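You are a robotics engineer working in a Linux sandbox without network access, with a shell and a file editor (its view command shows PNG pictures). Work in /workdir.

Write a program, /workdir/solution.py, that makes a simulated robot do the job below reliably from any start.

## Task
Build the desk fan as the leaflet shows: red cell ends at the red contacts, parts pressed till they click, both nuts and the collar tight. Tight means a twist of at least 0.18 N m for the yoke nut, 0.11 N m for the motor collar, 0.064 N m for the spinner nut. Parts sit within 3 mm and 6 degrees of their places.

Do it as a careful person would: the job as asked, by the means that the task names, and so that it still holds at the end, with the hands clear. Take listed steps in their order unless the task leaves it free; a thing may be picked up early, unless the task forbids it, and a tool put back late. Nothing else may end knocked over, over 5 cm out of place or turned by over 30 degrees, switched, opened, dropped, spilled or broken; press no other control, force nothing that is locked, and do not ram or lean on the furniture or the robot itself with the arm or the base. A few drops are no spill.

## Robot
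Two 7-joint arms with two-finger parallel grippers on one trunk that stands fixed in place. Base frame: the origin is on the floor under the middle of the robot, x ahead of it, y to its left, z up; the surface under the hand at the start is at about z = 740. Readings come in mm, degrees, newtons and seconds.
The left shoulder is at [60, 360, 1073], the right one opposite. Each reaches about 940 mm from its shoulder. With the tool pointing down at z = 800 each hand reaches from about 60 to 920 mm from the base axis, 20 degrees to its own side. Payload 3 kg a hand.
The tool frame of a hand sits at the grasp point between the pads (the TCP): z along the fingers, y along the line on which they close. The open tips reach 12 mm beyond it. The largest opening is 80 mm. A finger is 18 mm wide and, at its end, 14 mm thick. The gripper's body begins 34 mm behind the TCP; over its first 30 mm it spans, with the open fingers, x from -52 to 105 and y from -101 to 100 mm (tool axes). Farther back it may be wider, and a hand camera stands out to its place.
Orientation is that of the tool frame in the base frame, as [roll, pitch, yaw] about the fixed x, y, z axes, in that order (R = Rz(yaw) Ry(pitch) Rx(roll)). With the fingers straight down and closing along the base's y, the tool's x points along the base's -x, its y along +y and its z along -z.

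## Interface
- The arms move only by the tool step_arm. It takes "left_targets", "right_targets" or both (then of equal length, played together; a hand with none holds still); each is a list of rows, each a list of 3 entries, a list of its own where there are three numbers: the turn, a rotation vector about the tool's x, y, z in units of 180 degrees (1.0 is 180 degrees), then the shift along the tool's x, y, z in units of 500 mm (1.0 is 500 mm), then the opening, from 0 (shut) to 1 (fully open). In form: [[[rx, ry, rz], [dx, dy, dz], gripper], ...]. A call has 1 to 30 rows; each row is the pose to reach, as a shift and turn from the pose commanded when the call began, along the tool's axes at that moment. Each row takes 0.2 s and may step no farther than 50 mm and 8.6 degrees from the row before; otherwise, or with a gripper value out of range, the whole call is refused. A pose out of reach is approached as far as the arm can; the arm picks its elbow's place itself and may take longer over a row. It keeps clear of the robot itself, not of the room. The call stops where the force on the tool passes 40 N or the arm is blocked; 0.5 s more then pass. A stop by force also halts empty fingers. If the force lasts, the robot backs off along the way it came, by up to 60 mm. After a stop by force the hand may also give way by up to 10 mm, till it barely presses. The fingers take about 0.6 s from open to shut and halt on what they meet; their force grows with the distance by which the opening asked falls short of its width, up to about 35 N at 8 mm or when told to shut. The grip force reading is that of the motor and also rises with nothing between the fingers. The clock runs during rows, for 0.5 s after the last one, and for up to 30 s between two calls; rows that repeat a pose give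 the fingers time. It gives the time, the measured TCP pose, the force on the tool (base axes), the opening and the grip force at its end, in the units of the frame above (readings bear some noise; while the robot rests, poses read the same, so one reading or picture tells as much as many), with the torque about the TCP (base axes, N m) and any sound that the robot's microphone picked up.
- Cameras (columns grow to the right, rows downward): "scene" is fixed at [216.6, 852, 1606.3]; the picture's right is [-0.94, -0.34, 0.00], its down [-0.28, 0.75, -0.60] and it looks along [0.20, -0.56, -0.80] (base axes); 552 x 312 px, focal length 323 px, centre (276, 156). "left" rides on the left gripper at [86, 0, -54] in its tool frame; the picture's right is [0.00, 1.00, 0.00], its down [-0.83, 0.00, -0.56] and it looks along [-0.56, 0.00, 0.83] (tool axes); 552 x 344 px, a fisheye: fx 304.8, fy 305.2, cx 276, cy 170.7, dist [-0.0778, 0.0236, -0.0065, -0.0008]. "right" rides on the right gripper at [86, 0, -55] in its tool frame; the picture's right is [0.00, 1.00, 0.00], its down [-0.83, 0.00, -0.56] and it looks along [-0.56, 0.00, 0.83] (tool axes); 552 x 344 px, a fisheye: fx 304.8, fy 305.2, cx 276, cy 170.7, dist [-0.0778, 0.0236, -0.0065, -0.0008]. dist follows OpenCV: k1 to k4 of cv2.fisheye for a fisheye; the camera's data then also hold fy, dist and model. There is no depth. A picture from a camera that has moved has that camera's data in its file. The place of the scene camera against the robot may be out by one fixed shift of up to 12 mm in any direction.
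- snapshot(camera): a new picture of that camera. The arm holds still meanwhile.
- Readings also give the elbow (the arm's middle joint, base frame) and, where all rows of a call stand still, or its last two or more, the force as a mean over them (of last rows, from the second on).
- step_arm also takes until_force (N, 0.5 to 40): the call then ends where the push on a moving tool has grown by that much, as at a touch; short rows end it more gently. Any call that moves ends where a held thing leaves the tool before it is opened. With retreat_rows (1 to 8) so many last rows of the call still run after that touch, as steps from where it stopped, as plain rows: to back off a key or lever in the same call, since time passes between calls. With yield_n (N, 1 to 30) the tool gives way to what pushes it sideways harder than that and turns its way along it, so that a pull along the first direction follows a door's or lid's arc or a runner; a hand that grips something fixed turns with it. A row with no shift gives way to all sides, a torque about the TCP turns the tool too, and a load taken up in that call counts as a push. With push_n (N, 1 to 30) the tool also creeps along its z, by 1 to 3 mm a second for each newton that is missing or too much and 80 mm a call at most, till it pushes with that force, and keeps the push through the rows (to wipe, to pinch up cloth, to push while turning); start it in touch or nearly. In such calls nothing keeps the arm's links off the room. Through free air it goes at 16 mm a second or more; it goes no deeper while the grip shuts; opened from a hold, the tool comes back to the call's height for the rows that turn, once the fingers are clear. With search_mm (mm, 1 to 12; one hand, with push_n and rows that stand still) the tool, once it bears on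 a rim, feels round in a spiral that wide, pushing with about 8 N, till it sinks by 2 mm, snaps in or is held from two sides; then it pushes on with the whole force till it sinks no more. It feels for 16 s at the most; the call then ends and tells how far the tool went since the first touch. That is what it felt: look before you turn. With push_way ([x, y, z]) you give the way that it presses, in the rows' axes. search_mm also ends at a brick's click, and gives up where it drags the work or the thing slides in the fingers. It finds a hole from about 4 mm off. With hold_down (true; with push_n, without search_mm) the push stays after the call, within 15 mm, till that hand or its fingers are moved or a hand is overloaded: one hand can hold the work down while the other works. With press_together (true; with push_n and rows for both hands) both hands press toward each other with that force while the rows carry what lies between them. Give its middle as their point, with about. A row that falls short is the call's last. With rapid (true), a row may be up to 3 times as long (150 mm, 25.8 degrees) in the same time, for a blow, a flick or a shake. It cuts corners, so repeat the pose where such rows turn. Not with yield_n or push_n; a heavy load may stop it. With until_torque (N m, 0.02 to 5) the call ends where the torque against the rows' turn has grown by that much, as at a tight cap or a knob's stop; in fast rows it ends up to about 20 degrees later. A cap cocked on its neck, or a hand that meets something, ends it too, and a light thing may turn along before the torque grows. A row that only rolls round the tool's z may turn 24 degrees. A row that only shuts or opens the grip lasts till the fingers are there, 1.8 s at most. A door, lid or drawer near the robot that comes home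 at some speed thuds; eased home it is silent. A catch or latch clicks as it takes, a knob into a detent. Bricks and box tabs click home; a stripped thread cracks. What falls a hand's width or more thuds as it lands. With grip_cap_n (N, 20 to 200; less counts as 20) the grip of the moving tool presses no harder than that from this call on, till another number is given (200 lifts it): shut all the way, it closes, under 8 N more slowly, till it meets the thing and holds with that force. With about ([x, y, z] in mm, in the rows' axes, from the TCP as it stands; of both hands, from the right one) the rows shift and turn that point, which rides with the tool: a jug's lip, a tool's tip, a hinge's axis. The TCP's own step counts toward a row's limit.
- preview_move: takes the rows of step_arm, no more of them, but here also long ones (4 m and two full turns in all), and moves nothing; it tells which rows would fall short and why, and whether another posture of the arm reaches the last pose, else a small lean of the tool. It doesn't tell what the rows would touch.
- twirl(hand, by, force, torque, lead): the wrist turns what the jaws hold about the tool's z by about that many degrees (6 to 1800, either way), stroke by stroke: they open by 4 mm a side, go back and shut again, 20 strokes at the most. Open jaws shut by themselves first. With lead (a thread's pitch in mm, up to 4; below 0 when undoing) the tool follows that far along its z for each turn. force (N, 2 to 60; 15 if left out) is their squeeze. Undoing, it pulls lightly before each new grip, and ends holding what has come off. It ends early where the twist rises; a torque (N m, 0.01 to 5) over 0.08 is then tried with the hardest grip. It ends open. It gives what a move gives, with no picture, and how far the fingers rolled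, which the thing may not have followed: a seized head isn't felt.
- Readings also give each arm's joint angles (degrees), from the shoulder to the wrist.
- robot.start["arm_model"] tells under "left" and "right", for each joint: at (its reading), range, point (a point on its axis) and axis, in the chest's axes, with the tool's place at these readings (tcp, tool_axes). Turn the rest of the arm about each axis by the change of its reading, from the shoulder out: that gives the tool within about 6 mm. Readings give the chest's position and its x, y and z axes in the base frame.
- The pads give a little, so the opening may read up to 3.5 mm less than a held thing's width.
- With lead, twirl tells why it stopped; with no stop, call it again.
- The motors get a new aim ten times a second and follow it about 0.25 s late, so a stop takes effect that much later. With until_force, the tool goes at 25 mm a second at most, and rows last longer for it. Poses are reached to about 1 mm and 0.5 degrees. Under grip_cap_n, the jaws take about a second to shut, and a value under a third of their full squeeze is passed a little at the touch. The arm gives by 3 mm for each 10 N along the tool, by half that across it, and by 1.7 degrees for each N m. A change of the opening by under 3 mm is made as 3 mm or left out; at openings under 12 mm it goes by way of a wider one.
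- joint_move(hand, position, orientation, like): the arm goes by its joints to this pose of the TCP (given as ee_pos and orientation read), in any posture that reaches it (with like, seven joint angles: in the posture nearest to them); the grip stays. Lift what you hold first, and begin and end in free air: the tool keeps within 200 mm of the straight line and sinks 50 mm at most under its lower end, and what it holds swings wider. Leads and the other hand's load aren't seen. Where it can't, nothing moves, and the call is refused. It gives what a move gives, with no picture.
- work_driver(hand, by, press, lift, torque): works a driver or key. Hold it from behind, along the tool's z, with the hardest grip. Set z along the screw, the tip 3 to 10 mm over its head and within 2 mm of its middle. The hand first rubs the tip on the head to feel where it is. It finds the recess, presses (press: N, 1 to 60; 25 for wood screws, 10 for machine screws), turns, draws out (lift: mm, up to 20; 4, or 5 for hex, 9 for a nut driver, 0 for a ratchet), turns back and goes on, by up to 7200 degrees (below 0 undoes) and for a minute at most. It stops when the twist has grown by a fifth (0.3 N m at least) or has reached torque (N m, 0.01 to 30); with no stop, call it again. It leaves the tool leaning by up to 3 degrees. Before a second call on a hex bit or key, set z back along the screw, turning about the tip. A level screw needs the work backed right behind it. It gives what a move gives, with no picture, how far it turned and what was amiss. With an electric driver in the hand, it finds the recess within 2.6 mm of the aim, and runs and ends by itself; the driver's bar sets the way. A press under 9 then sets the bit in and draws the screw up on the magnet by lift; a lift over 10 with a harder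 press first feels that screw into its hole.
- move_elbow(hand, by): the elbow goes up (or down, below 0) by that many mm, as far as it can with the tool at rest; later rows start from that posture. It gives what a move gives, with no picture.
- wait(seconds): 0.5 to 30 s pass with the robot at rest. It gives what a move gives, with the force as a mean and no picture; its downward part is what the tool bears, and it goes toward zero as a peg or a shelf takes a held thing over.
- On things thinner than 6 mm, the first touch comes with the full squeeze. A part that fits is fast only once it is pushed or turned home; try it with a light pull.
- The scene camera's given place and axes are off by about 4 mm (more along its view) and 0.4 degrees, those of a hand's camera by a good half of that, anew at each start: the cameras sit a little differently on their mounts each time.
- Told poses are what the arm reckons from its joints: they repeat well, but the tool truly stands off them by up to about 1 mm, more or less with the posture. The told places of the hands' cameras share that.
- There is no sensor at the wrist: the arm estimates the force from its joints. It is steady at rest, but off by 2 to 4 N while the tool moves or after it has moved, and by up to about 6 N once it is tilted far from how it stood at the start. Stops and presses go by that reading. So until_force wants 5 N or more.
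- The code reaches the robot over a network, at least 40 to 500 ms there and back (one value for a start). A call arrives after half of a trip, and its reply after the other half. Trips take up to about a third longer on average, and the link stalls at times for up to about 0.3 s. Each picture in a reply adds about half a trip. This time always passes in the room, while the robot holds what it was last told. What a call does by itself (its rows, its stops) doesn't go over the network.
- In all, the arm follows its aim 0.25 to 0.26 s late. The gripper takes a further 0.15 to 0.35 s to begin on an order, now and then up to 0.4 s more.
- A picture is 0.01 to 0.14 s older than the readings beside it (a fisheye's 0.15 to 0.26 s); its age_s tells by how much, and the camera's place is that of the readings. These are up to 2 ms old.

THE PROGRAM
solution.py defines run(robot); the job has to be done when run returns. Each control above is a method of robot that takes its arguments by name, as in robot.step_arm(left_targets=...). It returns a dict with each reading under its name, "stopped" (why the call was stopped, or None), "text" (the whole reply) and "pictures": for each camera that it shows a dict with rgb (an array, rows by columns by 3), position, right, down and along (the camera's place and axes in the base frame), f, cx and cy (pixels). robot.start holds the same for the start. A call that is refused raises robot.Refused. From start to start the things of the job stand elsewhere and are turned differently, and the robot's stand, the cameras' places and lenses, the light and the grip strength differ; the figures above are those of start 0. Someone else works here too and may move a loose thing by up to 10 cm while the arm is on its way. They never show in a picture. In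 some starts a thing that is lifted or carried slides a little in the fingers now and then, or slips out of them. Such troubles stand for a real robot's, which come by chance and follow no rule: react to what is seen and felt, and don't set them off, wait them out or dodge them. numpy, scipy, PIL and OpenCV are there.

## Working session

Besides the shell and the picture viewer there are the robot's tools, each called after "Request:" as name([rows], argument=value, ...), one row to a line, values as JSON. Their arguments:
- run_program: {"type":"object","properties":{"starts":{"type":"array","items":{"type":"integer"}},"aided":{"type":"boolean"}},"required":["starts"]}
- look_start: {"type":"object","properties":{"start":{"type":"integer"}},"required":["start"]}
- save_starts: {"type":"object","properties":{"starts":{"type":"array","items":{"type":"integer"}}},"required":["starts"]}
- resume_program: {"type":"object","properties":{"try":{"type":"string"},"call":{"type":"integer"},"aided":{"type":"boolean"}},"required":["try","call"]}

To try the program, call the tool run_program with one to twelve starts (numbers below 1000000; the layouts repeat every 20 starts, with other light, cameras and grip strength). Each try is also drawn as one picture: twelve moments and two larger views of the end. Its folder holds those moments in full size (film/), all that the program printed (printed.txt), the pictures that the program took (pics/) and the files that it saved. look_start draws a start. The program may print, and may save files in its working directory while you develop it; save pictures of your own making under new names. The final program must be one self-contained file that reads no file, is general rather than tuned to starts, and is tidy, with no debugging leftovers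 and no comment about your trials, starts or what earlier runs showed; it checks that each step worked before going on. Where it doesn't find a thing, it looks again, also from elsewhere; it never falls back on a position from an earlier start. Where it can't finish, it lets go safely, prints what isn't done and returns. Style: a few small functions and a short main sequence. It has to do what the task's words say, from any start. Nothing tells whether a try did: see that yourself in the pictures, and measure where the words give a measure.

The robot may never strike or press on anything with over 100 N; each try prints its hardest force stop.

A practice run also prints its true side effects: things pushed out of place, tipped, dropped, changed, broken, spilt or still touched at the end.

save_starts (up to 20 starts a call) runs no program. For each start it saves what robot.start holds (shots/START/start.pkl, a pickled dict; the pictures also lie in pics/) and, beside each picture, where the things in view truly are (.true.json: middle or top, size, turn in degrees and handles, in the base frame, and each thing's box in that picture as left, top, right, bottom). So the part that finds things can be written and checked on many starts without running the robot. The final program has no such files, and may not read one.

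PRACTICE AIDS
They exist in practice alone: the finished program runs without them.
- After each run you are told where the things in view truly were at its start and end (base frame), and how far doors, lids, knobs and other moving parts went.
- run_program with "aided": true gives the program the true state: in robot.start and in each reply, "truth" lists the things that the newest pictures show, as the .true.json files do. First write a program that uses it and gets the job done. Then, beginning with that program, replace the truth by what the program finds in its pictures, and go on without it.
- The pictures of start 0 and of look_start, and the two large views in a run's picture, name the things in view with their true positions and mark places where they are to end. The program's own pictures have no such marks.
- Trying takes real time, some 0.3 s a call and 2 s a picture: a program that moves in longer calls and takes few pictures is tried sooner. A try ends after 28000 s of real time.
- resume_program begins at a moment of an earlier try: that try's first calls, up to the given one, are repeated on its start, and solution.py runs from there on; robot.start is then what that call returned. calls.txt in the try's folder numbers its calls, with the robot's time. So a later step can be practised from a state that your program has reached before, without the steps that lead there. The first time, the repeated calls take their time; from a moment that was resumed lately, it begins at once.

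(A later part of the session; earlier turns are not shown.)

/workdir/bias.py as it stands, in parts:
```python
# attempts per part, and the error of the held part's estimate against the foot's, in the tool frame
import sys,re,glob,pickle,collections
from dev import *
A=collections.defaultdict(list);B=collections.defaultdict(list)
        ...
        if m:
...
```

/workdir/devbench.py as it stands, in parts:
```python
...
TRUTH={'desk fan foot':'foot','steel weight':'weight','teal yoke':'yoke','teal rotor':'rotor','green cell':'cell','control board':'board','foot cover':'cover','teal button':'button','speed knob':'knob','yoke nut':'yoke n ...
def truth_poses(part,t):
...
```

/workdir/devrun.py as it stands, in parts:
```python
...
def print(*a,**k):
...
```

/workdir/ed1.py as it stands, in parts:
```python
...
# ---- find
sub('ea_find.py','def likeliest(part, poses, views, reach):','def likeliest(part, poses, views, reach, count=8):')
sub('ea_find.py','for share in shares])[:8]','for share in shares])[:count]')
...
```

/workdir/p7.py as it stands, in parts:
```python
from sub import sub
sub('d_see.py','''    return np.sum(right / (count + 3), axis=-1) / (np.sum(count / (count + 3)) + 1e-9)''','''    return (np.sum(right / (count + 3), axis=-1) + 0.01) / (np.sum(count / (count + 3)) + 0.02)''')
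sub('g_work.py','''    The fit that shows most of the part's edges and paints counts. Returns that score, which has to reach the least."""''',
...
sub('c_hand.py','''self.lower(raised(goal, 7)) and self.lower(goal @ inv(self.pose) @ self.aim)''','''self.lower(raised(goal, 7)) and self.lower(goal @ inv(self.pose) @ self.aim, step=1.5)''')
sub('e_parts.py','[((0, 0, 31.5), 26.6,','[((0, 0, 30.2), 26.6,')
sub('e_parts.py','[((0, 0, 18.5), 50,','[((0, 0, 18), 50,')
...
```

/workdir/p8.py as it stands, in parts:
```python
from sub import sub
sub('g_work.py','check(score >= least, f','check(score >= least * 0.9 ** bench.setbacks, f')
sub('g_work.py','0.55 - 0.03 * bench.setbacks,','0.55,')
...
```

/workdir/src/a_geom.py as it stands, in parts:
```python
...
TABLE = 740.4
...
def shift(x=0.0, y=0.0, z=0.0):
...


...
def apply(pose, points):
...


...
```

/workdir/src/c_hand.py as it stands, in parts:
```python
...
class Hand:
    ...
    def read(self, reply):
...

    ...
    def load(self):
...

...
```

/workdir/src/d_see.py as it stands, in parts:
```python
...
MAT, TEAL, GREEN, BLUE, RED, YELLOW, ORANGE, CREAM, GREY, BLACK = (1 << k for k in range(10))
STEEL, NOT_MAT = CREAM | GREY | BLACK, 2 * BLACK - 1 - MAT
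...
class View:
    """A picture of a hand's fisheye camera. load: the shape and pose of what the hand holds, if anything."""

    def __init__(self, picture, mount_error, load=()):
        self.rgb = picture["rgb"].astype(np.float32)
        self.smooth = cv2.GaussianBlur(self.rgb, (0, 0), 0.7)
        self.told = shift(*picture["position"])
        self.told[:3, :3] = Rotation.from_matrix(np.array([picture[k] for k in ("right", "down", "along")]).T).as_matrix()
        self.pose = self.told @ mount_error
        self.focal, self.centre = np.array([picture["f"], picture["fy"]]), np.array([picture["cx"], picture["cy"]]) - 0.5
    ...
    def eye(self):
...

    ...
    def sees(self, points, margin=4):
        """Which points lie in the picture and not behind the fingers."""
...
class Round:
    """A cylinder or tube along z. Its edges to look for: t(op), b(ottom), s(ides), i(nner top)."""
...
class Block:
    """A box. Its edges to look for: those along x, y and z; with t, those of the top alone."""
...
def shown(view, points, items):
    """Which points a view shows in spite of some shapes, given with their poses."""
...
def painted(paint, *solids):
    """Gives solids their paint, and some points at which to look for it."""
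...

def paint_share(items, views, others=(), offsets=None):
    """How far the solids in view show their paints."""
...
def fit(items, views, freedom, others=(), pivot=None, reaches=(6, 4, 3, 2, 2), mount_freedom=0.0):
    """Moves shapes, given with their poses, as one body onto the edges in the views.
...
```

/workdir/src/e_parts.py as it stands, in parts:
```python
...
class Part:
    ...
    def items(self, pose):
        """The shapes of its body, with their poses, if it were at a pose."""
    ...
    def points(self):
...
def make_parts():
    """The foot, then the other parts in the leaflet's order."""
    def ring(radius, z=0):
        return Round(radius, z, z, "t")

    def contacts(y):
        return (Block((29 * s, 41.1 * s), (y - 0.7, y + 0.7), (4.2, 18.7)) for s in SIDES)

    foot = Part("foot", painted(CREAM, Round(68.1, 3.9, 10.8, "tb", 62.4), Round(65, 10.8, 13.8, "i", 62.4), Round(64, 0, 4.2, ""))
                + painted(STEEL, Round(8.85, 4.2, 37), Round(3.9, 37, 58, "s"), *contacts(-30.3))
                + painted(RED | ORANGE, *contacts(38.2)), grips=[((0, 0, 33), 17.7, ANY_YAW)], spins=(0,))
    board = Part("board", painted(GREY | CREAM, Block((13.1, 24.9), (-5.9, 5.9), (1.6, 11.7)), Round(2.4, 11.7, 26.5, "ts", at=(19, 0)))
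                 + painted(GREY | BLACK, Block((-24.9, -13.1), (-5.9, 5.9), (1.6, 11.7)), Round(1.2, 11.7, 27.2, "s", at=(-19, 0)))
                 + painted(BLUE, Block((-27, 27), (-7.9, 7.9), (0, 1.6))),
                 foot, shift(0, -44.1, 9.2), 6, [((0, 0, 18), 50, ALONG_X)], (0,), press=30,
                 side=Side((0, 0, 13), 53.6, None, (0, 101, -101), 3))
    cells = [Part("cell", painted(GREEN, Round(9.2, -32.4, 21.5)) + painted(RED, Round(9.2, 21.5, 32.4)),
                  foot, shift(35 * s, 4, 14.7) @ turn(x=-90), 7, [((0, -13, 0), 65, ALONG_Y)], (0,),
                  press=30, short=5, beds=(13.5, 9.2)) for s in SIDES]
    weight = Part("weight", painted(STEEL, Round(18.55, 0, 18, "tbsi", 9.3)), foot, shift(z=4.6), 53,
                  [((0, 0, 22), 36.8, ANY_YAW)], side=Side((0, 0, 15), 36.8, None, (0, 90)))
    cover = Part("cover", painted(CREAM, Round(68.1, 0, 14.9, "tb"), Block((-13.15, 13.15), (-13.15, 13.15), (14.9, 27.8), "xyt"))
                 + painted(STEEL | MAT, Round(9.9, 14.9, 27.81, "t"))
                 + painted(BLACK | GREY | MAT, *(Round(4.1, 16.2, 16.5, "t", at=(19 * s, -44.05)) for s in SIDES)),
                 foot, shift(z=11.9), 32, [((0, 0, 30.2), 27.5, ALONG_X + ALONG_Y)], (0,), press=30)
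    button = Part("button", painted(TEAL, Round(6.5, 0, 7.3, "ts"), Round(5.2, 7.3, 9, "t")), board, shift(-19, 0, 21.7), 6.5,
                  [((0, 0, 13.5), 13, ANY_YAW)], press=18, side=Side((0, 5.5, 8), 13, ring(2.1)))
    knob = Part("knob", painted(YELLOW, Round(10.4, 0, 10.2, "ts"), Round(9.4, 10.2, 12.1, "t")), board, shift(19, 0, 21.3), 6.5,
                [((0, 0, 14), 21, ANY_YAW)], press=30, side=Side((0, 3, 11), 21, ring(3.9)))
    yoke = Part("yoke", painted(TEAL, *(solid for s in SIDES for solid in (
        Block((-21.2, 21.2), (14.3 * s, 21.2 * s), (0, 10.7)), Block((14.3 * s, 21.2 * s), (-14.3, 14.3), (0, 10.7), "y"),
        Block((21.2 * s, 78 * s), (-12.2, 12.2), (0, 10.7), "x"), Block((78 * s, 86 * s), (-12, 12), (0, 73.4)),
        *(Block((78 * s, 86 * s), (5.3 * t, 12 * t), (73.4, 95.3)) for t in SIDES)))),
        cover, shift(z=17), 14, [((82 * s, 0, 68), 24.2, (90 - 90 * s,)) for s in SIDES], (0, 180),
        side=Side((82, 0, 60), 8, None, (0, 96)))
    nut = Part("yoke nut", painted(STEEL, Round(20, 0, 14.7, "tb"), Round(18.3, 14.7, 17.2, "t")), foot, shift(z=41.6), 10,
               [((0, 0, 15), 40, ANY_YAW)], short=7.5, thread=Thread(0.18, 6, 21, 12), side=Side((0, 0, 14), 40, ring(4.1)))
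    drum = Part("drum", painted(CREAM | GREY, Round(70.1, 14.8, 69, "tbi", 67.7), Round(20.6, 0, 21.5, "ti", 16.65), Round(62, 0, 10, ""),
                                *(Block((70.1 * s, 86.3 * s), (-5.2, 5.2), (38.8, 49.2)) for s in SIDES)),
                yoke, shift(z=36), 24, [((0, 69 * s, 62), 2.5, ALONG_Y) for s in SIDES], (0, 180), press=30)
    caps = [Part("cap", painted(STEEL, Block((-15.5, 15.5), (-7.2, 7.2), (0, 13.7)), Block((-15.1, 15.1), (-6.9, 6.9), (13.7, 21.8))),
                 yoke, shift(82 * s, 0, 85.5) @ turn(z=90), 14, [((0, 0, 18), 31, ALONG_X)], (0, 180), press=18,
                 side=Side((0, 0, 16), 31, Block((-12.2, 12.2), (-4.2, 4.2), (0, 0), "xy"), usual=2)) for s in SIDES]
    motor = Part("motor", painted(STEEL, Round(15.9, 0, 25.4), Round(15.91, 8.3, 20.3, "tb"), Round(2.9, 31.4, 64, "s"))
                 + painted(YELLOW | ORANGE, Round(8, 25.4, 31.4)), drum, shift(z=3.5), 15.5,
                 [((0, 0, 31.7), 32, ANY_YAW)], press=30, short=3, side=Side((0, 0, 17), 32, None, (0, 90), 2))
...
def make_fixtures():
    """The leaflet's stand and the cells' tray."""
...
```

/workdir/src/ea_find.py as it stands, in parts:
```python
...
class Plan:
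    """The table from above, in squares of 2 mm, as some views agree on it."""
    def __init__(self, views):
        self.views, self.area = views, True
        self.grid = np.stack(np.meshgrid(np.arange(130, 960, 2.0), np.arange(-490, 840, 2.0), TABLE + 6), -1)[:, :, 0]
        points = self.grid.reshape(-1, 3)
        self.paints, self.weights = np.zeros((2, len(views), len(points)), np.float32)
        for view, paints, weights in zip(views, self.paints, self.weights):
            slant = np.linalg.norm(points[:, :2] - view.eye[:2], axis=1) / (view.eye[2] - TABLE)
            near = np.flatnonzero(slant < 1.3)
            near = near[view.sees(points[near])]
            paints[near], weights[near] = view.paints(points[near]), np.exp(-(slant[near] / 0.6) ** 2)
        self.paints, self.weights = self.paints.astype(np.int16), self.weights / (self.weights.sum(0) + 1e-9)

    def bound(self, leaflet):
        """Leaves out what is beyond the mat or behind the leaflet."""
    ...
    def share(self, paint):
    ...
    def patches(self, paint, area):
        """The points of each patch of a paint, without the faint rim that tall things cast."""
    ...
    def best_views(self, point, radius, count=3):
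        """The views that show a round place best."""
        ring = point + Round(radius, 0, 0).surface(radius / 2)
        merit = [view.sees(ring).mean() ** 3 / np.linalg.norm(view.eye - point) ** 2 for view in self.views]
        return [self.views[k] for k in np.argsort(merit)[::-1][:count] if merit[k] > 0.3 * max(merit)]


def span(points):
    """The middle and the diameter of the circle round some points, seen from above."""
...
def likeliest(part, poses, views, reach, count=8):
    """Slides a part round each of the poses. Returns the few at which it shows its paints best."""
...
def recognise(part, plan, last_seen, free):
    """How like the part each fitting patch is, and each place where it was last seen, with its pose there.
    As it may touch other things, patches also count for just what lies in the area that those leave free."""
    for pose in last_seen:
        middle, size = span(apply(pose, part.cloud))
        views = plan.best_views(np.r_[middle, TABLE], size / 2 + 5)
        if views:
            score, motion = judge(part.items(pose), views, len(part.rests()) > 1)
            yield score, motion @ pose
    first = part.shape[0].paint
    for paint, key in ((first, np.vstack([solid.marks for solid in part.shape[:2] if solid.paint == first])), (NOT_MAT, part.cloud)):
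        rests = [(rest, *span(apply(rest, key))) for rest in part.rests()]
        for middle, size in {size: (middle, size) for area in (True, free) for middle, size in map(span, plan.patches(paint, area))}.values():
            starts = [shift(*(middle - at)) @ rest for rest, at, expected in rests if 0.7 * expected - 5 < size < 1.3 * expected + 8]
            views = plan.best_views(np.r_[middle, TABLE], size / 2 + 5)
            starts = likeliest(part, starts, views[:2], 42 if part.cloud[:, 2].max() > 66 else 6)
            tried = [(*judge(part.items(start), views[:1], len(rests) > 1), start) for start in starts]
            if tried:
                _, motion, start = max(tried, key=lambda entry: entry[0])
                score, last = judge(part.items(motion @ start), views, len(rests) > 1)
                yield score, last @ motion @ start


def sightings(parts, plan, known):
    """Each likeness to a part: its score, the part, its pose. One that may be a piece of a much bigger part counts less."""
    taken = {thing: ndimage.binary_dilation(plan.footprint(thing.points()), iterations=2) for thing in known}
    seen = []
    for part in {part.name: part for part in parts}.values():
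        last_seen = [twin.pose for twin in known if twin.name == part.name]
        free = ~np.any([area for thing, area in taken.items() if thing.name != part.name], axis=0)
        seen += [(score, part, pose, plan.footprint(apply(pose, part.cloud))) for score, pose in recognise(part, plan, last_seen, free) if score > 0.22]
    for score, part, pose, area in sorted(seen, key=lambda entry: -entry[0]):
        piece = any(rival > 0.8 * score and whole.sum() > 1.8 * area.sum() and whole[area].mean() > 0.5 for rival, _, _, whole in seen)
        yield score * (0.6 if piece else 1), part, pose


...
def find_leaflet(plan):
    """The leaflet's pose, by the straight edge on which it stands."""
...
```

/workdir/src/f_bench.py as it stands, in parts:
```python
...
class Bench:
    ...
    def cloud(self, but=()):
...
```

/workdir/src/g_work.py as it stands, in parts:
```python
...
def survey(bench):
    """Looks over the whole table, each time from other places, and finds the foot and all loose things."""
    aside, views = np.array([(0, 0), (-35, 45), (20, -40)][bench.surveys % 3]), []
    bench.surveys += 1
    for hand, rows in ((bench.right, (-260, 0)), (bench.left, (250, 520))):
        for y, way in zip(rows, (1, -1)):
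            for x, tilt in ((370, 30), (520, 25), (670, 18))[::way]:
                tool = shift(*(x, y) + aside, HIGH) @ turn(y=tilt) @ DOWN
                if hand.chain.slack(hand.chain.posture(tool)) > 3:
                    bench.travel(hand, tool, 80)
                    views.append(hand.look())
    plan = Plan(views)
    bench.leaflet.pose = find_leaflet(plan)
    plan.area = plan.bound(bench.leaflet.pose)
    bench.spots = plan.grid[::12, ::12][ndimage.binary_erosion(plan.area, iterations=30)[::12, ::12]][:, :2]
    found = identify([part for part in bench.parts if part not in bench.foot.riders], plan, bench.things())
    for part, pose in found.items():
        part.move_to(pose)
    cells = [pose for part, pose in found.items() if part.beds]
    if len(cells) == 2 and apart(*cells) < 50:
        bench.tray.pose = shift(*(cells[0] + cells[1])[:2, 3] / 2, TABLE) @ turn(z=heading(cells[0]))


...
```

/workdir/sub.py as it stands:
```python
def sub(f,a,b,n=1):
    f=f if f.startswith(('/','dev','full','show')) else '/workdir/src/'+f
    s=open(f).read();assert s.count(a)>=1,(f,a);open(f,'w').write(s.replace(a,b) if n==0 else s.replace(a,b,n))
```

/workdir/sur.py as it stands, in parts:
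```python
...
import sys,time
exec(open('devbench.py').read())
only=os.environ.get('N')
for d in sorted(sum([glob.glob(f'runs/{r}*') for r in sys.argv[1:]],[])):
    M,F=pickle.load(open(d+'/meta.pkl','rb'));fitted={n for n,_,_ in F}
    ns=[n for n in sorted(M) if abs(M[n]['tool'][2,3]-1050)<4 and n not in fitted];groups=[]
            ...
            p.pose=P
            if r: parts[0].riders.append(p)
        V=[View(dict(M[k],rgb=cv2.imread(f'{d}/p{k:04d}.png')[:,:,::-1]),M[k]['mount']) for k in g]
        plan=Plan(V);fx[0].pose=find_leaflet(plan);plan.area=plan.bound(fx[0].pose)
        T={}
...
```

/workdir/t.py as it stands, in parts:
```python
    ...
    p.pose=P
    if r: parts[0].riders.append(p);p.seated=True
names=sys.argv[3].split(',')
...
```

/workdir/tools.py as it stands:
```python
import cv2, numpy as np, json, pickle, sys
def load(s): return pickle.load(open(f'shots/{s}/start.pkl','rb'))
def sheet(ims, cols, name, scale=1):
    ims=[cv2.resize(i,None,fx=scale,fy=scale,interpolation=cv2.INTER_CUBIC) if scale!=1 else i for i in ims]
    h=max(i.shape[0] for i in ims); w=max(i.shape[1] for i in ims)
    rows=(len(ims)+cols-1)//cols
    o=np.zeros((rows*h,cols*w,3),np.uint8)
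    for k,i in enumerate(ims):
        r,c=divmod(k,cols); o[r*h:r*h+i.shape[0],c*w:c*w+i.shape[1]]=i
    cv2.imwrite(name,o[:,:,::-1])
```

View /workdir/v/a.png

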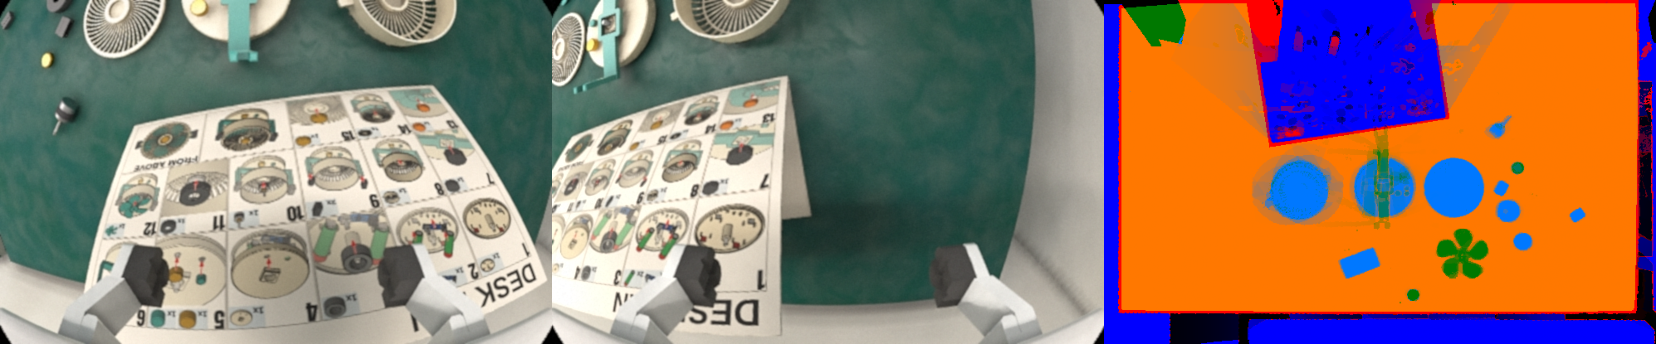

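```bash
cd /workdir && export OMP_NUM_THREADS=1 && python3 - <<'E'
from sub import sub
sub('ea_find.py','''            near = near[view.sees(points[near])]''','''            near = near[shown(view, points[near], [])]''')
sub('ea_find.py','''merit = [view.sees(ring).mean() ** 3''','''merit = [shown(view, ring, []).mean() ** 3''')
sub('ea_find.py','''whole[area].mean() > 0.5''','''whole[area].mean() > 0.2''')
sub('g_work.py','''    plan = Plan(views)
    bench.leaflet.pose = find_leaflet(plan)
''','''    bench.leaflet.pose = find_leaflet(Plan(views))
    for view in views:
        view.load = [bench.leaflet.item]
    plan = Plan(views)
''')
sub('d_see.py','''load: the shape and pose of what the hand holds, if anything."""''','''load: shapes, with their poses, that stand in its way."""''')
s=open('sur.py').read()
s=s.replace("plan=Plan(V);fx[0].pose=find_leaflet(plan);plan.area","fx[0].pose=find_leaflet(Plan(V))\n        for v in V: v.load=[fx[0].item]\n        plan=Plan(V);plan.area").replace("parts[0].riders.append(p)","parts[0].riders.append(p);p.seated=True")
open('sur.py','w').write(s)
E
(N='(0,)' python3 sur.py 041 040 039_start7 > s1.txt 2>&1 &  (N='(4,5)' python3 sur.py 041_start103;  N='(0,)' python3 sur.py 039_start8 039_start9 038) > s2.txt 2>&1 &) ; sleep 570; cat s1.txt s2.txt
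```

```text
039_start73 0 3 36s ['cap L'] [754. 202.]
039_start75 0 3 39s [] [602. 192.]
039_start76 0 3 38s ['cap L'] [644. 196.]
039_start77 0 3 30s ['cap L'] [680. 154.]
039_start78 0 3 31s [] [648. 224.]
039_start79 0 3 32s [] [740. 204.]
040_start92 0 3 30s ['rotor d10'] [688. 284.]
040_start93 0 3 30s ['cap L'] [758. 206.]
040_start94 0 3 33s ['weight d707', 'motor d517'] [786. 172.]
040_start95 0 3 31s [] [602. 192.]
040_start97 0 3 32s ['NO cell', 'cap d187', 'motor d530'] [674. 156.]
040_start99 0 3 31s ['cap d179', 'motor d492'] [738. 204.]
041_start100 0 3 29s [] [796. 196.]
041_start101 0 3 33s ['yoke nut d493', 'cap L', 'motor d195'] [690. 160.]
041_start102 0 3 31s ['cap L'] [854. 156.]
041_start103 0 3 30s ['cap L'] [642. 222.]
041_start104 0 3 31s ['cap L'] [648. 140.]
041_start103 4 462 68s ['NO foot', 'cap L'] [644. 224.]
041_start103 5 499 46s ['NO yoke'] [644. 224.]
038_start66 0 3 34s ['cap L'] [632. 198.]
038_start67 0 3 32s [] [786. 210.]
038_start68 0 3 32s [] [800. 144.]
038_start69 0 3 31s ['drum d41', 'cap L'] [718. 192.]
038_start70 0 3 36s ['cap L', 'cap L'] [644. 212.]
038_start71 0 3 35s ['cap L'] [654.  30.]
038_start72 0 3 32s [] [694. 288.]
038_start74 0 3 33s ['drum d26'] [786. 176.]
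039_start80 0 3 30s ['cap L'] [796. 196.]
039_start81 0 3 36s ['cap L'] [688. 158.]
039_start82 0 3 34s ['cap d214 L'] [850. 154.]
039_start83 0 3 30s ['cap L'] [646. 224.]
039_start86 0 3 34s ['cap L', 'motor d368'] [634. 196.]
```

```bash
cd /workdir && export OMP_NUM_THREADS=1 && pkill -f sur.py; sleep 1; pkill -f sur.py; cat > t.py <<'E'
from dev import *
exec(open('devbench.py').read())
d='runs/'+sys.argv[1];M,F=pickle.load(open(d+'/meta.pkl','rb'));n0=int(sys.argv[2]);g=[n for n in sorted(M) if n>=n0][:12]
V=[View(dict(M[k],rgb=cv2.imread(f'{d}/p{k:04d}.png')[:,:,::-1]),M[k]['mount']) for k in g]
fx=make_fixtures();L=fx[0].pose=find_leaflet(Plan(V))
for v in V: v.load=[fx[0].item]
plan=Plan(V);plan.area=plan.bound(L);parts=make_parts()
names=sys.argv[3].split(',');out=set()
print(sys.argv[1],L[:2,3],{(t['name'],*t['centre'][:2]) for k in g for t in M[k]['truth'] if TRUTH.get(t['name']) in names})
for s,p,P in sightings([p for p in parts],plan,[]):
    x=f'{p.name} {s:.2f} {span(apply(P,p.cloud))[0].round()}'
    if p.name in names and s>.25 and x not in out: print(x,end='; ');out.add(x)
print()
im=np.dstack([plan.share(MAT)*255,plan.area*120,plan.share(STEEL)*255]).astype(np.uint8).transpose(1,0,2)[::-1,::-1]
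cv2.imwrite(f'v/plan{sys.argv[1]}.png',im[:,:,::-1])
E
python3 t.py 040_start94 0 weight,motor > a.txt & python3 t.py 041_start101 0 "motor,cap,yoke nut" > b.txt; wait; cat a.txt b.txt; python3 -c "
import cv2,numpy as np
cv2.imwrite('v/a.png',np.hstack([cv2.imread('v/plan040_start94.png'),cv2.imread('v/plan041_start101.png')]))"
```

```text
040_start94 [786. 172.] {('steel weight', 487.0, 511.0), ('fan motor', 448.0, -208.0)}
weight 0.92 [930. -40.]; motor 0.90 [932. -27.]; motor 0.90 [938. -43.]; weight 0.78 [489. 508.]; weight 0.66 [ 515. -199.]; motor 0.58 [ 448. -209.]; motor 0.32 [487. 510.]; motor 0.31 [487. 510.]; 
041_start101 [690. 160.] {('fan motor', 725.0, -122.0), ('pivot cap', 645.0, -203.0), ('yoke nut', 423.0, -165.0), ('pivot cap', 594.0, -246.0)}
cap 0.56 [896. -57.]; motor 0.93 [908. -52.]; motor 0.87 [900. -36.]; yoke nut 0.73 [902. -50.]; yoke nut 0.63 [ 422. -164.]; cap 0.31 [ 753. -116.]; motor 0.51 [ 723. -120.]; cap 0.49 [ 598. -243.]; cap 0.49 [ 645. -202.]; yoke nut 0.48 [315. 526.]; yoke nut 0.47 [315. 526.]; cap 0.27 [317. 525.]; yoke nut 0.26 [ 866. -443.]; 
```

```bash
cd /workdir && export OMP_NUM_THREADS=1 && python3 - <<'E'
from sub import sub
sub('ea_find.py','''        merit = [shown(view, ring, []).mean() ** 3 / np.linalg.norm(view.eye - point) ** 2 for view in self.views]
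''','''        merit = [max(0, shown(view, ring, []).mean() ** 3 - 0.1) / np.linalg.norm(view.eye - point) ** 2 for view in self.views]
''')
sub('g_work.py','''        view.load = [bench.leaflet.item]
''','''        view.load = [([Block((0, 1), (-235, 235), (0, 325))], bench.leaflet.pose)]
''')
for f in('sur.py','t.py'):
    s=open(f).read().replace("[fx[0].item]","[([Block((0, 1), (-235, 235), (0, 325))],fx[0].pose)]");open(f,'w').write(s)
E
python3 t.py 040_start94 0 weight,motor > a.txt & python3 t.py 041_start101 0 "motor,cap,yoke nut" > b.txt; wait; cat a.txt b.txt; python3 -c "
import cv2,numpy as np
cv2.imwrite('v/a.png',np.hstack([cv2.imread('v/plan040_start94.png'),cv2.imread('v/plan041_start101.png')]))"
```

```text
040_start94 [786. 172.] {('fan motor', 448.0, -208.0), ('steel weight', 487.0, 511.0)}
weight 0.78 [489. 508.]; weight 0.66 [ 515. -199.]; motor 0.58 [ 448. -209.]; motor 0.32 [487. 510.]; motor 0.31 [487. 510.]; 
041_start101 [690. 160.] {('yoke nut', 423.0, -165.0), ('pivot cap', 645.0, -203.0), ('fan motor', 725.0, -122.0), ('pivot cap', 594.0, -246.0)}
motor 0.85 [870. -68.]; cap 0.39 [878. -90.]; yoke nut 0.63 [ 422. -164.]; cap 0.31 [ 753. -116.]; motor 0.51 [ 723. -120.]; cap 0.49 [ 598. -243.]; cap 0.49 [ 645. -202.]; yoke nut 0.48 [315. 526.]; yoke nut 0.47 [315. 526.]; cap 0.27 [317. 525.]; 
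```

View /workdir/v/a.png

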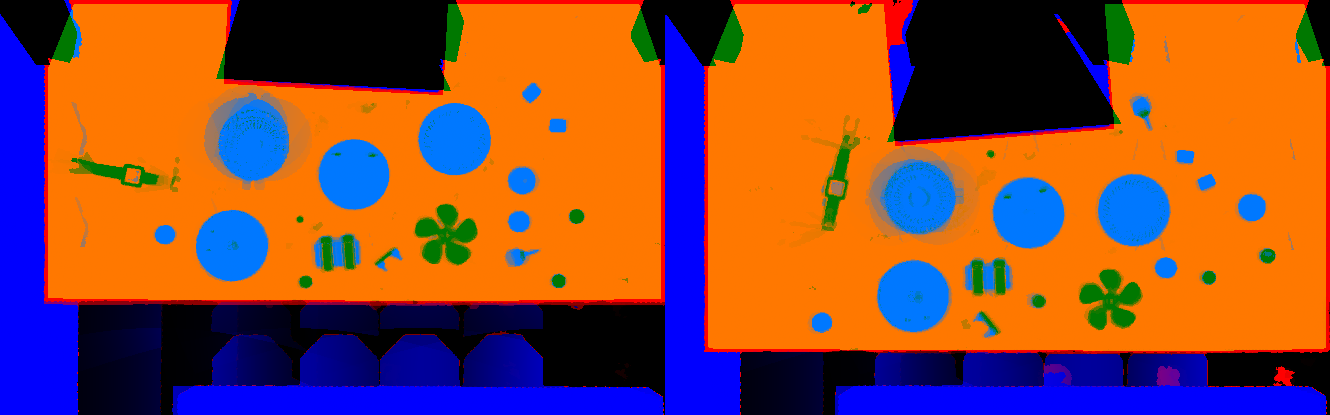

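```bash
cd /workdir && export OMP_NUM_THREADS=1 && python3 - <<'E'
from sub import sub
s=open('src/ea_find.py').read()
a=s.index("        self.paints, self.weights = np.zeros");b=s.index("        self.paints, self.weights = self.paints.astype")
print(s[a:b])
s=s[:a]+'''        self.paints, self.weights = np.zeros((2, len(views), len(points)), np.float32)
        for view, paints, weights in zip(views, self.paints, self.weights):
            slant = np.linalg.norm(points[:, :2] - view.eye[:2], axis=1) / (view.eye[2] - TABLE)
            seen = slant < 1.4
            seen[seen] = view.sees(points[seen])
            seen = ndimage.minimum_filter(seen.reshape(self.grid.shape[:2]), 15).ravel()
            seen[seen] = shown(view, points[seen], [])
            paints[seen], weights[seen] = view.paints(points[seen]), np.exp(-(slant[seen] / 0.6) ** 2)
'''+s[b:]
open('src/ea_find.py','w').write(s)
E
(N='(0,)' python3 sur.py 041 040 039_start7 > s1.txt 2>&1 &  (N='(0,)' python3 sur.py 039_start8 039_start9 038; N='(4,5)' python3 sur.py 041_start103;  N='(6,8)' python3 sur.py 041_start105;  ) > s2.txt 2>&1 &) ; sleep 575; cat s1.txt s2.txt
```

```text
        self.paints, self.weights = np.zeros((2, len(views), len(points)), np.float32)
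        for view, paints, weights in zip(views, self.paints, self.weights):
            slant = np.linalg.norm(points[:, :2] - view.eye[:2], axis=1) / (view.eye[2] - TABLE)
            near = np.flatnonzero(slant < 1.3)
            near = near[shown(view, points[near], [])]
            paints[near], weights[near] = view.paints(points[near]), np.exp(-(slant[near] / 0.6) ** 2)

039_start73 0 3 32s ['cap L'] [756. 208.]
039_start75 0 3 34s [] [602. 192.]
039_start76 0 3 36s ['cap L'] [644. 196.]
039_start77 0 3 33s ['cap L'] [680. 154.]
039_start78 0 3 30s [] [648. 224.]
039_start79 0 3 30s [] [740. 204.]
040_start92 0 3 30s ['rotor d10'] [688. 284.]
040_start93 0 3 31s ['cap L'] [758. 206.]
040_start94 0 3 28s [] [786. 172.]
040_start95 0 3 31s ['cap L'] [602. 192.]
040_start97 0 3 32s ['cap L'] [674. 156.]
040_start99 0 3 33s [] [738. 204.]
041_start100 0 3 33s [] [796. 196.]
041_start101 0 3 33s ['cap L'] [690. 160.]
041_start102 0 3 34s ['cap L'] [854. 156.]
041_start103 0 3 33s ['cap L'] [642. 222.]
041_start104 0 3 35s ['cap L'] [648. 140.]
038_start66 0 3 32s ['cap L'] [632. 198.]
038_start67 0 3 30s [] [786. 210.]
038_start68 0 3 29s [] [800. 144.]
038_start69 0 3 34s ['drum d41', 'cap L'] [718. 192.]
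038_start70 0 3 36s ['cap L', 'cap L'] [644. 212.]
038_start71 0 3 34s ['cap L'] [654.  30.]
038_start72 0 3 32s [] [694. 288.]
038_start74 0 3 31s ['drum d30'] [786. 176.]
039_start80 0 3 28s ['cap L'] [796. 196.]
039_start81 0 3 33s ['cap L'] [688. 160.]
039_start82 0 3 36s ['drum d401', 'cap L'] [850. 154.]
039_start83 0 3 34s ['cap L'] [646. 224.]
039_start86 0 3 35s ['cap L'] [634. 196.]
039_start91 0 3 32s [] [658.  32.]
041_start103 4 462 61s ['NO foot', 'cap L'] [644. 224.]
041_start103 5 499 51s ['NO yoke'] [644. 224.]
```

```bash
cd /workdir && python3 - <<'E'
import pickle,numpy as np
for d in('038_start69','038_start74','039_start82'):
    M,F=pickle.load(open(f'runs/{d}/meta.pkl','rb'));g=sorted(M)
    print(d,[(k,t['centre'][:2]) for k in g[:12] for t in M[k]['truth'] if t['name']=='fan drum'],[p[:2,3].round() for a,p,r in M[g[13]]['parts'] if a=='drum' and p is not None])
E
sleep 60; tail -n 3 s1.txt s2.txt
```

```text
038_start69 [(3, [569.0, 441.0]), (5, [569.0, 441.0]), (7, [569.0, 441.0]), (9, [569.0, 441.0]), (11, [569.0, 441.0]), (13, [569.0, 441.0]), (16, [569.0, 441.0]), (18, [569.0, 441.0]), (20, [569.0, 441.0]), (22, [569.0, 441.0]), (24, [569.0, 441.0]), (26, [569.0, 441.0])] [array([548., 406.])]
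038_start74 [(3, [667.0, 335.0]), (5, [667.0, 335.0]), (7, [667.0, 335.0]), (9, [667.0, 335.0]), (11, [667.0, 335.0]), (13, [667.0, 335.0]), (16, [667.0, 335.0]), (18, [667.0, 335.0]), (20, [667.0, 335.0]), (22, [667.0, 335.0]), (24, [667.0, 335.0]), (26, [667.0, 335.0])] [array([693., 329.])]
039_start82 [(3, [691.0, 386.0]), (5, [691.0, 386.0]), (7, [691.0, 386.0]), (9, [691.0, 386.0]), (11, [691.0, 386.0]), (13, [691.0, 386.0]), (16, [691.0, 386.0]), (18, [691.0, 386.0]), (20, [691.0, 386.0]), (22, [691.0, 386.0]), (24, [691.0, 386.0]), (26, [691.0, 386.0])] [array([692., 388.])]
==> s1.txt <==
041_start104 0 3 35s ['cap L'] [648. 140.]
041_start105 0 3 38s ['NO button', 'cap L'] [766.  80.]
041_start106 0 3 36s ['cap L'] [630. 194.]

==> s2.txt <==
039_start91 0 3 32s [] [658.  32.]
041_start103 4 462 61s ['NO foot', 'cap L'] [644. 224.]
041_start103 5 499 51s ['NO yoke'] [644. 224.]
```

```bash
cd /workdir && sed -i 's/s>.25/s>.1/' t.py && sleep 100; (python3 t.py 039_start82 0 drum,guard,cover,foot;python3 t.py 038_start69 0 drum ) > a.txt & (python3 t.py 041_start105 0 "button";python3 t.py 038_start74 0 drum) > b.txt; wait; cat a.txt b.txt; tail -n 2 s1.txt s2.txt; python3 -c "
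import cv2,numpy as np
cv2.imwrite('v/a.png',np.hstack([cv2.imread('v/plan039_start82.png'),cv2.imread('v/plan041_start105.png')]))"
```

```text
039_start82 [850. 154.] {('desk fan foot', 665.0, 184.0), ('fan drum', 691.0, 386.0), ('foot cover', 506.0, 386.0)}
guard 0.84 [701.  -4.]; foot 0.56 [666. 185.]; cover 0.44 [699.  -4.]; foot 0.42 [698.  -4.]; guard 0.35 [508. 395.]; cover 0.34 [507. 387.]; guard 0.32 [667. 186.]; drum 0.29 [735. -13.]; drum 0.29 [692. 388.]; drum 0.28 [735. -13.]; foot 0.26 [508. 395.]; foot 0.25 [508. 395.]; 
038_start69 [718. 192.] {('fan drum', 569.0, 441.0)}
drum 0.36 [548. 406.]; drum 0.35 [560. 414.]; drum 0.33 [576.  -1.]; drum 0.32 [576.  -1.]; 
041_start105 [766.  80.] {('teal button', 382.0, 49.0)}

038_start74 [786. 176.] {('fan drum', 667.0, 335.0)}
drum 0.39 [696. 327.]; drum 0.38 [696. 327.]; drum 0.35 [703. -49.]; 
==> s1.txt <==
041_start106 0 3 36s ['cap L'] [630. 194.]
041_start107 0 3 38s [] [786. 212.]

==> s2.txt <==
041_start105 6 1007 80s [] [768.  84.]
041_start105 8 1087 74s [] [768.  84.]
```

View /workdir/v/a.png

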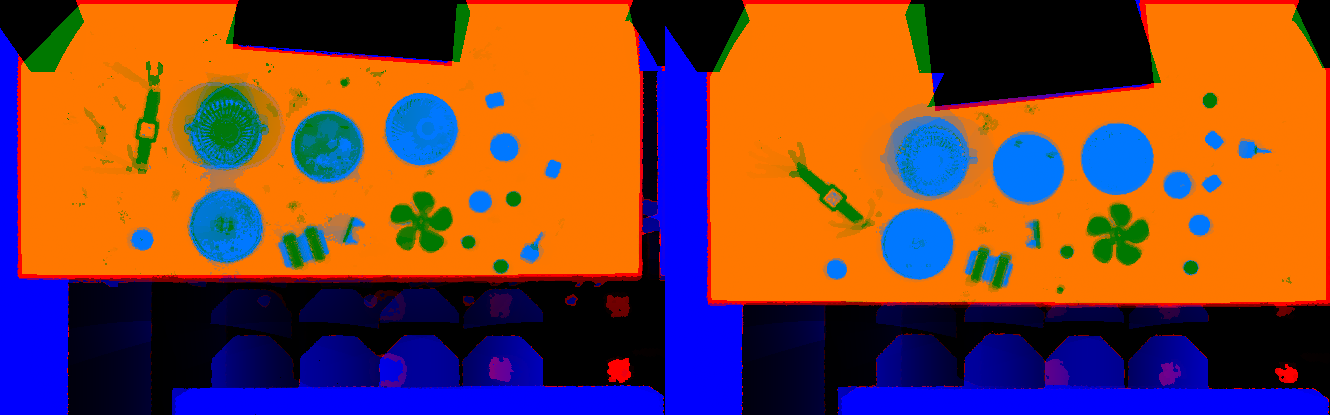

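```bash
cd /workdir && export OMP_NUM_THREADS=1 && cat > t2.py <<'E'
from dev import *
exec(open('devbench.py').read())
def pl(d):
    d='runs/'+d;M,F=pickle.load(open(d+'/meta.pkl','rb'));g=sorted(M)[:12]
    V=[View(dict(M[k],rgb=cv2.imread(f'{d}/p{k:04d}.png')[:,:,::-1]),M[k]['mount']) for k in g]
    L=find_leaflet(Plan(V))
    for v in V: v.load=[([Block((0, 1), (-235, 235), (0, 325))],L)]
    plan=Plan(V);plan.area=plan.bound(L);return plan,{t['name']:t for k in g for t in M[k]['truth']}
parts=make_parts();P={p.name:p for p in parts}
for d in ('039_start82','038_start69','038_start74'):
    plan,T=pl(d);t=T['fan drum'];p=P['drum'];pose=truth_poses(p,t)[0]
    print(d,t['centre'],[(m.round(),round(s)) for pt in (CREAM,NOT_MAT) for m,s in map(span,plan.patches(pt,True)) if np.hypot(*(m-t['centre'][:2]))<60])
    vs=plan.best_views(pose[:3,3],90)
    for v in vs:
        pts=apply(pose,np.vstack([s.marks for s in p.shape]));pts=pts[shown(v,pts,[(p.shape,pose)])]
        print('  ',dict(zip(*[x.tolist() for x in np.unique(v.paints(pts),return_counts=True)])),fit(p.items(pose),[v],(6,6,0,0,0,6),reaches=(8,5,3,2))[1].round(2),paint_share(p.items(pose),[v]).round(2))
plan,T=pl('041_start105');t=T['teal button'];i=np.argmin(np.linalg.norm(plan.grid[...,:2]-t['centre'][:2],axis=-1));r,c=np.unravel_index(i,plan.grid.shape[:2])
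print(plan.share(TEAL)[r-4:r+5,c-4:c+5].round(1),plan.area[r,c-6:c+5]);print([(m.round(),round(s)) for pt in (TEAL,NOT_MAT) for m,s in map(span,plan.patches(pt,True)) if np.hypot(*(m-t['centre'][:2]))<20])
print([(s,Q[:2,3]) for s,Q in recognise(P['button'],plan,[],True)])
E
python3 t2.py
```

```text
Traceback (most recent call last):
  File "/workdir/t2.py", line 11, in <module>
    plan,T=pl(d);t=T['fan drum'];p=P['drum'];pose=truth_poses(p,t)[0]
                                                  ~~~~~~~~~~~^^^^^
  File "<string>", line 6, in truth_poses
AttributeError: 'Part' object has no attribute 'lying'
```

```bash
cd /workdir && export OMP_NUM_THREADS=1 && sed -i "s/pose=truth_poses(p,t)\[0\]/pose=shift(*t['centre'][:2],TABLE)@turn(z=t['yaw'])/" t2.py && python3 t2.py
```

```text
039_start82 [691.0, 386.0, 774.0] [(array([678., 387.]), 143), (array([722., 353.]), 16), (array([729., 365.]), 6), (array([739., 412.]), 83), (array([701., 393.]), 178)]
   {32: 33, 64: 126, 128: 64, 256: 74} 0.68 0.51
   {32: 22, 64: 160, 128: 78, 256: 32, 512: 1} 0.65 0.4
   {1: 2, 32: 5, 128: 154, 256: 83, 512: 1} 0.75 0.95
038_start69 [569.0, 441.0, 774.0] [(array([575., 444.]), 148), (array([575., 444.]), 148)]
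   {1: 40, 128: 125, 256: 158, 512: 7} 0.77 0.8
   {1: 26, 128: 168, 256: 71, 512: 3} 0.78 0.91
   {1: 29, 128: 220, 256: 52} 0.78 0.84
038_start74 [667.0, 335.0, 774.0] [(array([675., 329.]), 163), (array([675., 329.]), 163)]
   {1: 19, 128: 220, 256: 81, 512: 4} 0.7 0.91
   {1: 15, 128: 214, 256: 70} 0.77 0.92
   {1: 8, 128: 182, 256: 74} 0.71 0.87
[[0.  0.  0.  0.1 0.3 0.3 0.1 0.  0. ]
 [0.  0.  0.4 0.6 0.3 0.3 0.3 0.3 0. ]
 [0.3 0.7 1.  1.  0.9 0.3 0.3 0.3 0. ]
 [0.6 0.8 1.  1.  1.  0.6 0.3 0.3 0.1]
 [0.7 0.8 1.  1.  1.  0.9 0.3 0.3 0.1]
 [0.7 0.7 1.  1.  1.  0.9 0.3 0.3 0.2]
 [0.7 0.7 0.7 1.  1.  0.4 0.3 0.2 0. ]
 [0.7 0.7 0.7 0.7 0.8 0.2 0.2 0.  0. ]
 [0.1 0.1 0.1 0.1 0.1 0.1 0.  0.  0. ]] [ True  True  True  True  True  True  True  True  True  True  True]
[(array([379.,  49.]), 12), (array([379.,  49.]), 12)]
[(np.float64(0.013782727919745991), array([ 394.71, -417.03])), (np.float64(0.002402491396510043), array([764.02, 108.99])), (np.float64(0.05740977126493574), array([705.38, 200.02])), (np.float64(0.20683845275808563), array([507.06, 432.1 ])), (np.float64(0.05740977126493574), array([705.38, 200.02]))]
```

```bash
cd /workdir && export OMP_NUM_THREADS=1 && python3 - <<'E'
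from sub import sub
sub('ea_find.py','''        for middle, size in {size: (middle, size) for area in (True, free) for middle, size in map(span, plan.patches(paint, area))}.values():
            starts = [shift(*(middle - at)) @ rest for rest, at, expected in rests if 0.7 * expected - 5 < size < 1.3 * expected + 8]
            views = plan.best_views(np.r_[middle, TABLE], size / 2 + 5)
            starts = likeliest(part, starts, views[:2], 42 if part.cloud[:, 2].max() > 66 else 6)
''','''        for *middle, size in {(*middle, size) for area in (True, free) for middle, size in map(span, plan.patches(paint, area))}:
            poses = [shift(*(middle - at)) @ rest for rest, at, expected in rests if 0.7 * expected - 5 < size < 1.3 * expected + 8]
            views = plan.best_views(np.r_[middle, TABLE], size / 2 + 5)
            starts = [start for reach in (6, 42)[:1 + (part.cloud[:, 2].max() > 66)] for start in likeliest(part, poses, views[:2], reach)]
''')
sub('e_parts.py','''painted(CREAM | GREY, Round(70.1, 14.8''','''painted(CREAM | GREY | YELLOW | ORANGE, Round(70.1, 14.8''')
sub('e_parts.py','''painted(CREAM, Round(68.1, 3.9''','''painted(CREAM | YELLOW, Round(68.1, 3.9''')
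sub('e_parts.py','''painted(CREAM, Round(68.1, 0, 14.9''','''painted(CREAM | YELLOW, Round(68.1, 0, 14.9''')
E
(python3 t.py 039_start82 0 drum,guard,cover,foot;python3 t.py 038_start69 0 drum ) > a.txt & (python3 t.py 041_start105 0 "button";python3 t.py 038_start74 0 drum) > b.txt; wait; cat a.txt b.txt
```

```text
039_start82 [850. 154.] {('foot cover', 506.0, 386.0), ('desk fan foot', 665.0, 184.0), ('fan drum', 691.0, 386.0)}
guard 0.84 [701.  -4.]; drum 0.69 [692. 388.]; foot 0.56 [666. 185.]; cover 0.45 [699.  -4.]; foot 0.43 [698.  -4.]; foot 0.42 [698.  -4.]; guard 0.35 [508. 395.]; cover 0.35 [507. 387.]; drum 0.33 [735.  -6.]; guard 0.32 [667. 186.]; foot 0.26 [508. 395.]; foot 0.25 [508. 395.]; drum 0.24 [664. 224.]; drum 0.22 [508. 389.]; 
038_start69 [718. 192.] {('fan drum', 569.0, 441.0)}
drum 0.71 [571. 444.]; drum 0.33 [576.  -1.]; drum 0.32 [575.   0.]; drum 0.23 [376. 449.]; 
041_start105 [766.  80.] {('teal button', 382.0, 49.0)}
button 0.73 [378.  49.]; button 0.72 [378.  49.]; 
038_start74 [786. 176.] {('fan drum', 667.0, 335.0)}
drum 0.70 [666. 335.]; drum 0.35 [703. -49.]; 
```

```bash
cd /workdir && export OMP_NUM_THREADS=1 && (python3 mock.py 3 > a.txt 2>&1 & python3 mock.py 8 > b.txt 2>&1; wait); tail -n 4 a.txt b.txt; python3 tt.py 041; python3 bias.py 041
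```

```text
==> a.txt <==
3 r485 t1698 sw8 cpu62 board:l0>l-30/47>l0(8s) cell:l15 cell:l15 weight:l15 cover:l30 yoke nut:l0>w26(17s) cap:l-30/48>l0 motor:r-30/48>l0 collar:l0>w70(9s) spinner nut:l0>w70(10s)

==> b.txt <==
8 r648 t1738 sw6 cpu63 board:l45/-32>l0 yoke nut:l0>w26(19s) cap:l-30/48>l0 cap:r30/-36>l0 motor:r-30/48>l0 collar:l-30>l0>w70(12s) spinner nut:l0>w70(10s)
100 yoke nut n 19 | 5.92:-0.1:0 5.99:-0.1:0 6.07:-0.1:-4 6.14:-0.3:-16 | end (6.14, -0.34)
100 collar n 6 | 2.92:0.8:0 3.00:0.6:0 3.07:0.3:-25 3.14:0.4:-25 | end (3.14, 0.38)
100 spinner nut n 8 | 5.83:0.5:0 6.00:0.3:-1 6.07:0.2:-25 6.14:0.3:-25 | end (6.14, 0.27)
101 spinner nut n 8 | 5.83:0.7:0 6.00:0.4:0 6.07:0.4:-15 6.14:0.3:-3 | end (6.14, 0.27)
102 collar n 6 | 2.92:3.0:0 3.00:2.3:0 3.07:0.5:-23 3.14:0.8:-26 | end (3.14, 0.84)
102 spinner nut n 10 | 5.83:0.7:0 6.00:0.5:0 6.07:0.3:-17 6.14:0.1:-3 6.22:0.1:-25 6.29:0.1:-3 | end (6.29, 0.06)
104 yoke nut n 19 | 5.99:0.8:0 6.07:0.7:0 6.14:0.6:-15 6.21:0.6:-12 | end (6.21, 0.6)
104 collar n 6 | 2.92:1.1:0 3.00:0.8:0 3.07:0.8:-23 3.14:0.9:-23 | end (3.14, 0.95)
104 spinner nut n 8 | 5.83:0.9:0 6.00:0.5:0 6.07:0.3:-8 6.14:0.4:-7 | end (6.14, 0.4)
106 collar n 6 | 2.92:2.7:0 3.00:1.1:0 3.07:1.1:-26 3.14:0.9:-25 | end (3.14, 0.9)
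106 spinner nut n 8 | 5.83:1.1:0 6.00:1.0:-1 6.07:0.7:-16 6.14:0.7:-5 | end (6.14, 0.72)
107 collar n 6 | 2.92:3.1:1 3.00:2.0:0 3.07:2.3:-25 3.14:0.7:-25 | end (3.14, 0.71)
107 spinner nut n 8 | 5.83:0.3:0 6.00:0.2:0 6.07:0.4:-19 6.14:0.5:-25 | end (6.14, 0.54)
board        11131111                   part-foot [ 0.2 -0.3  0.4] sd [0.7 0.3] foot [-0.2  0.3]
cell         1111111111111111           part-foot [ 0.2 -0.2  0.5] sd [0.6 0.4] foot [0.1 0.2]
weight       11111111                   part-foot [ 0.5 -0.3  0.5] sd [0.4 0.4] foot [-0.2  0.4]
cover        11111111                   part-foot [0.3 0.2 0.2] sd [0.4 0.6] foot [-0.3  0.1]
button       11111111                   part-foot [-0.   0.1  0.6] sd [0.6 0.6] foot [-0.2  0.1]
knob         11111111                   part-foot [0.  0.2 0.6] sd [0.2 0.4] foot [-0.3  0.2]
yoke         111111811                  part-foot [0.1 0.2 1.6] sd [0.4 0.4] foot [-0.3  0.2]
yoke nut     1111111                    part-foot [ 0.7 -0.3  0.3] sd [0.4 0.3] foot [-0.3  0.4]
drum         11111181                   part-foot [ 0.1 -0.1  0.7] sd [0.9 0.4] foot [ 0.1 -0.2]
cap          11111111111111             part-foot [0.3 0.3 1. ] sd [0.5 0.8] foot [0.1 0. ]
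motor        111111                     part-foot [ 0.7 -0.2 -0.5] sd [0.4 0.6] foot [-0.4  0.4]
collar       111111                     part-foot [ 0.2 -0.1  0.6] sd [0.7 0.5] foot [-0.4  0.1]
rotor        111111                     part-foot [-0.4 -2.4  0.3] sd [2.4 1.9] foot [-0.2  0.1]
spinner nut  111111                     part-foot [-0.3 -0.1  0.3] sd [1.4 1.8] foot [-0.2 -0. ]
guard        111111                     part-foot [-0.1 -0.2  0.4] sd [1.3 1.7] foot [0.1 0.5]
badge        111111                     part-foot [-0.1 -0.1  0.4] sd [1.3 1.7] foot [0.  0.6]
```

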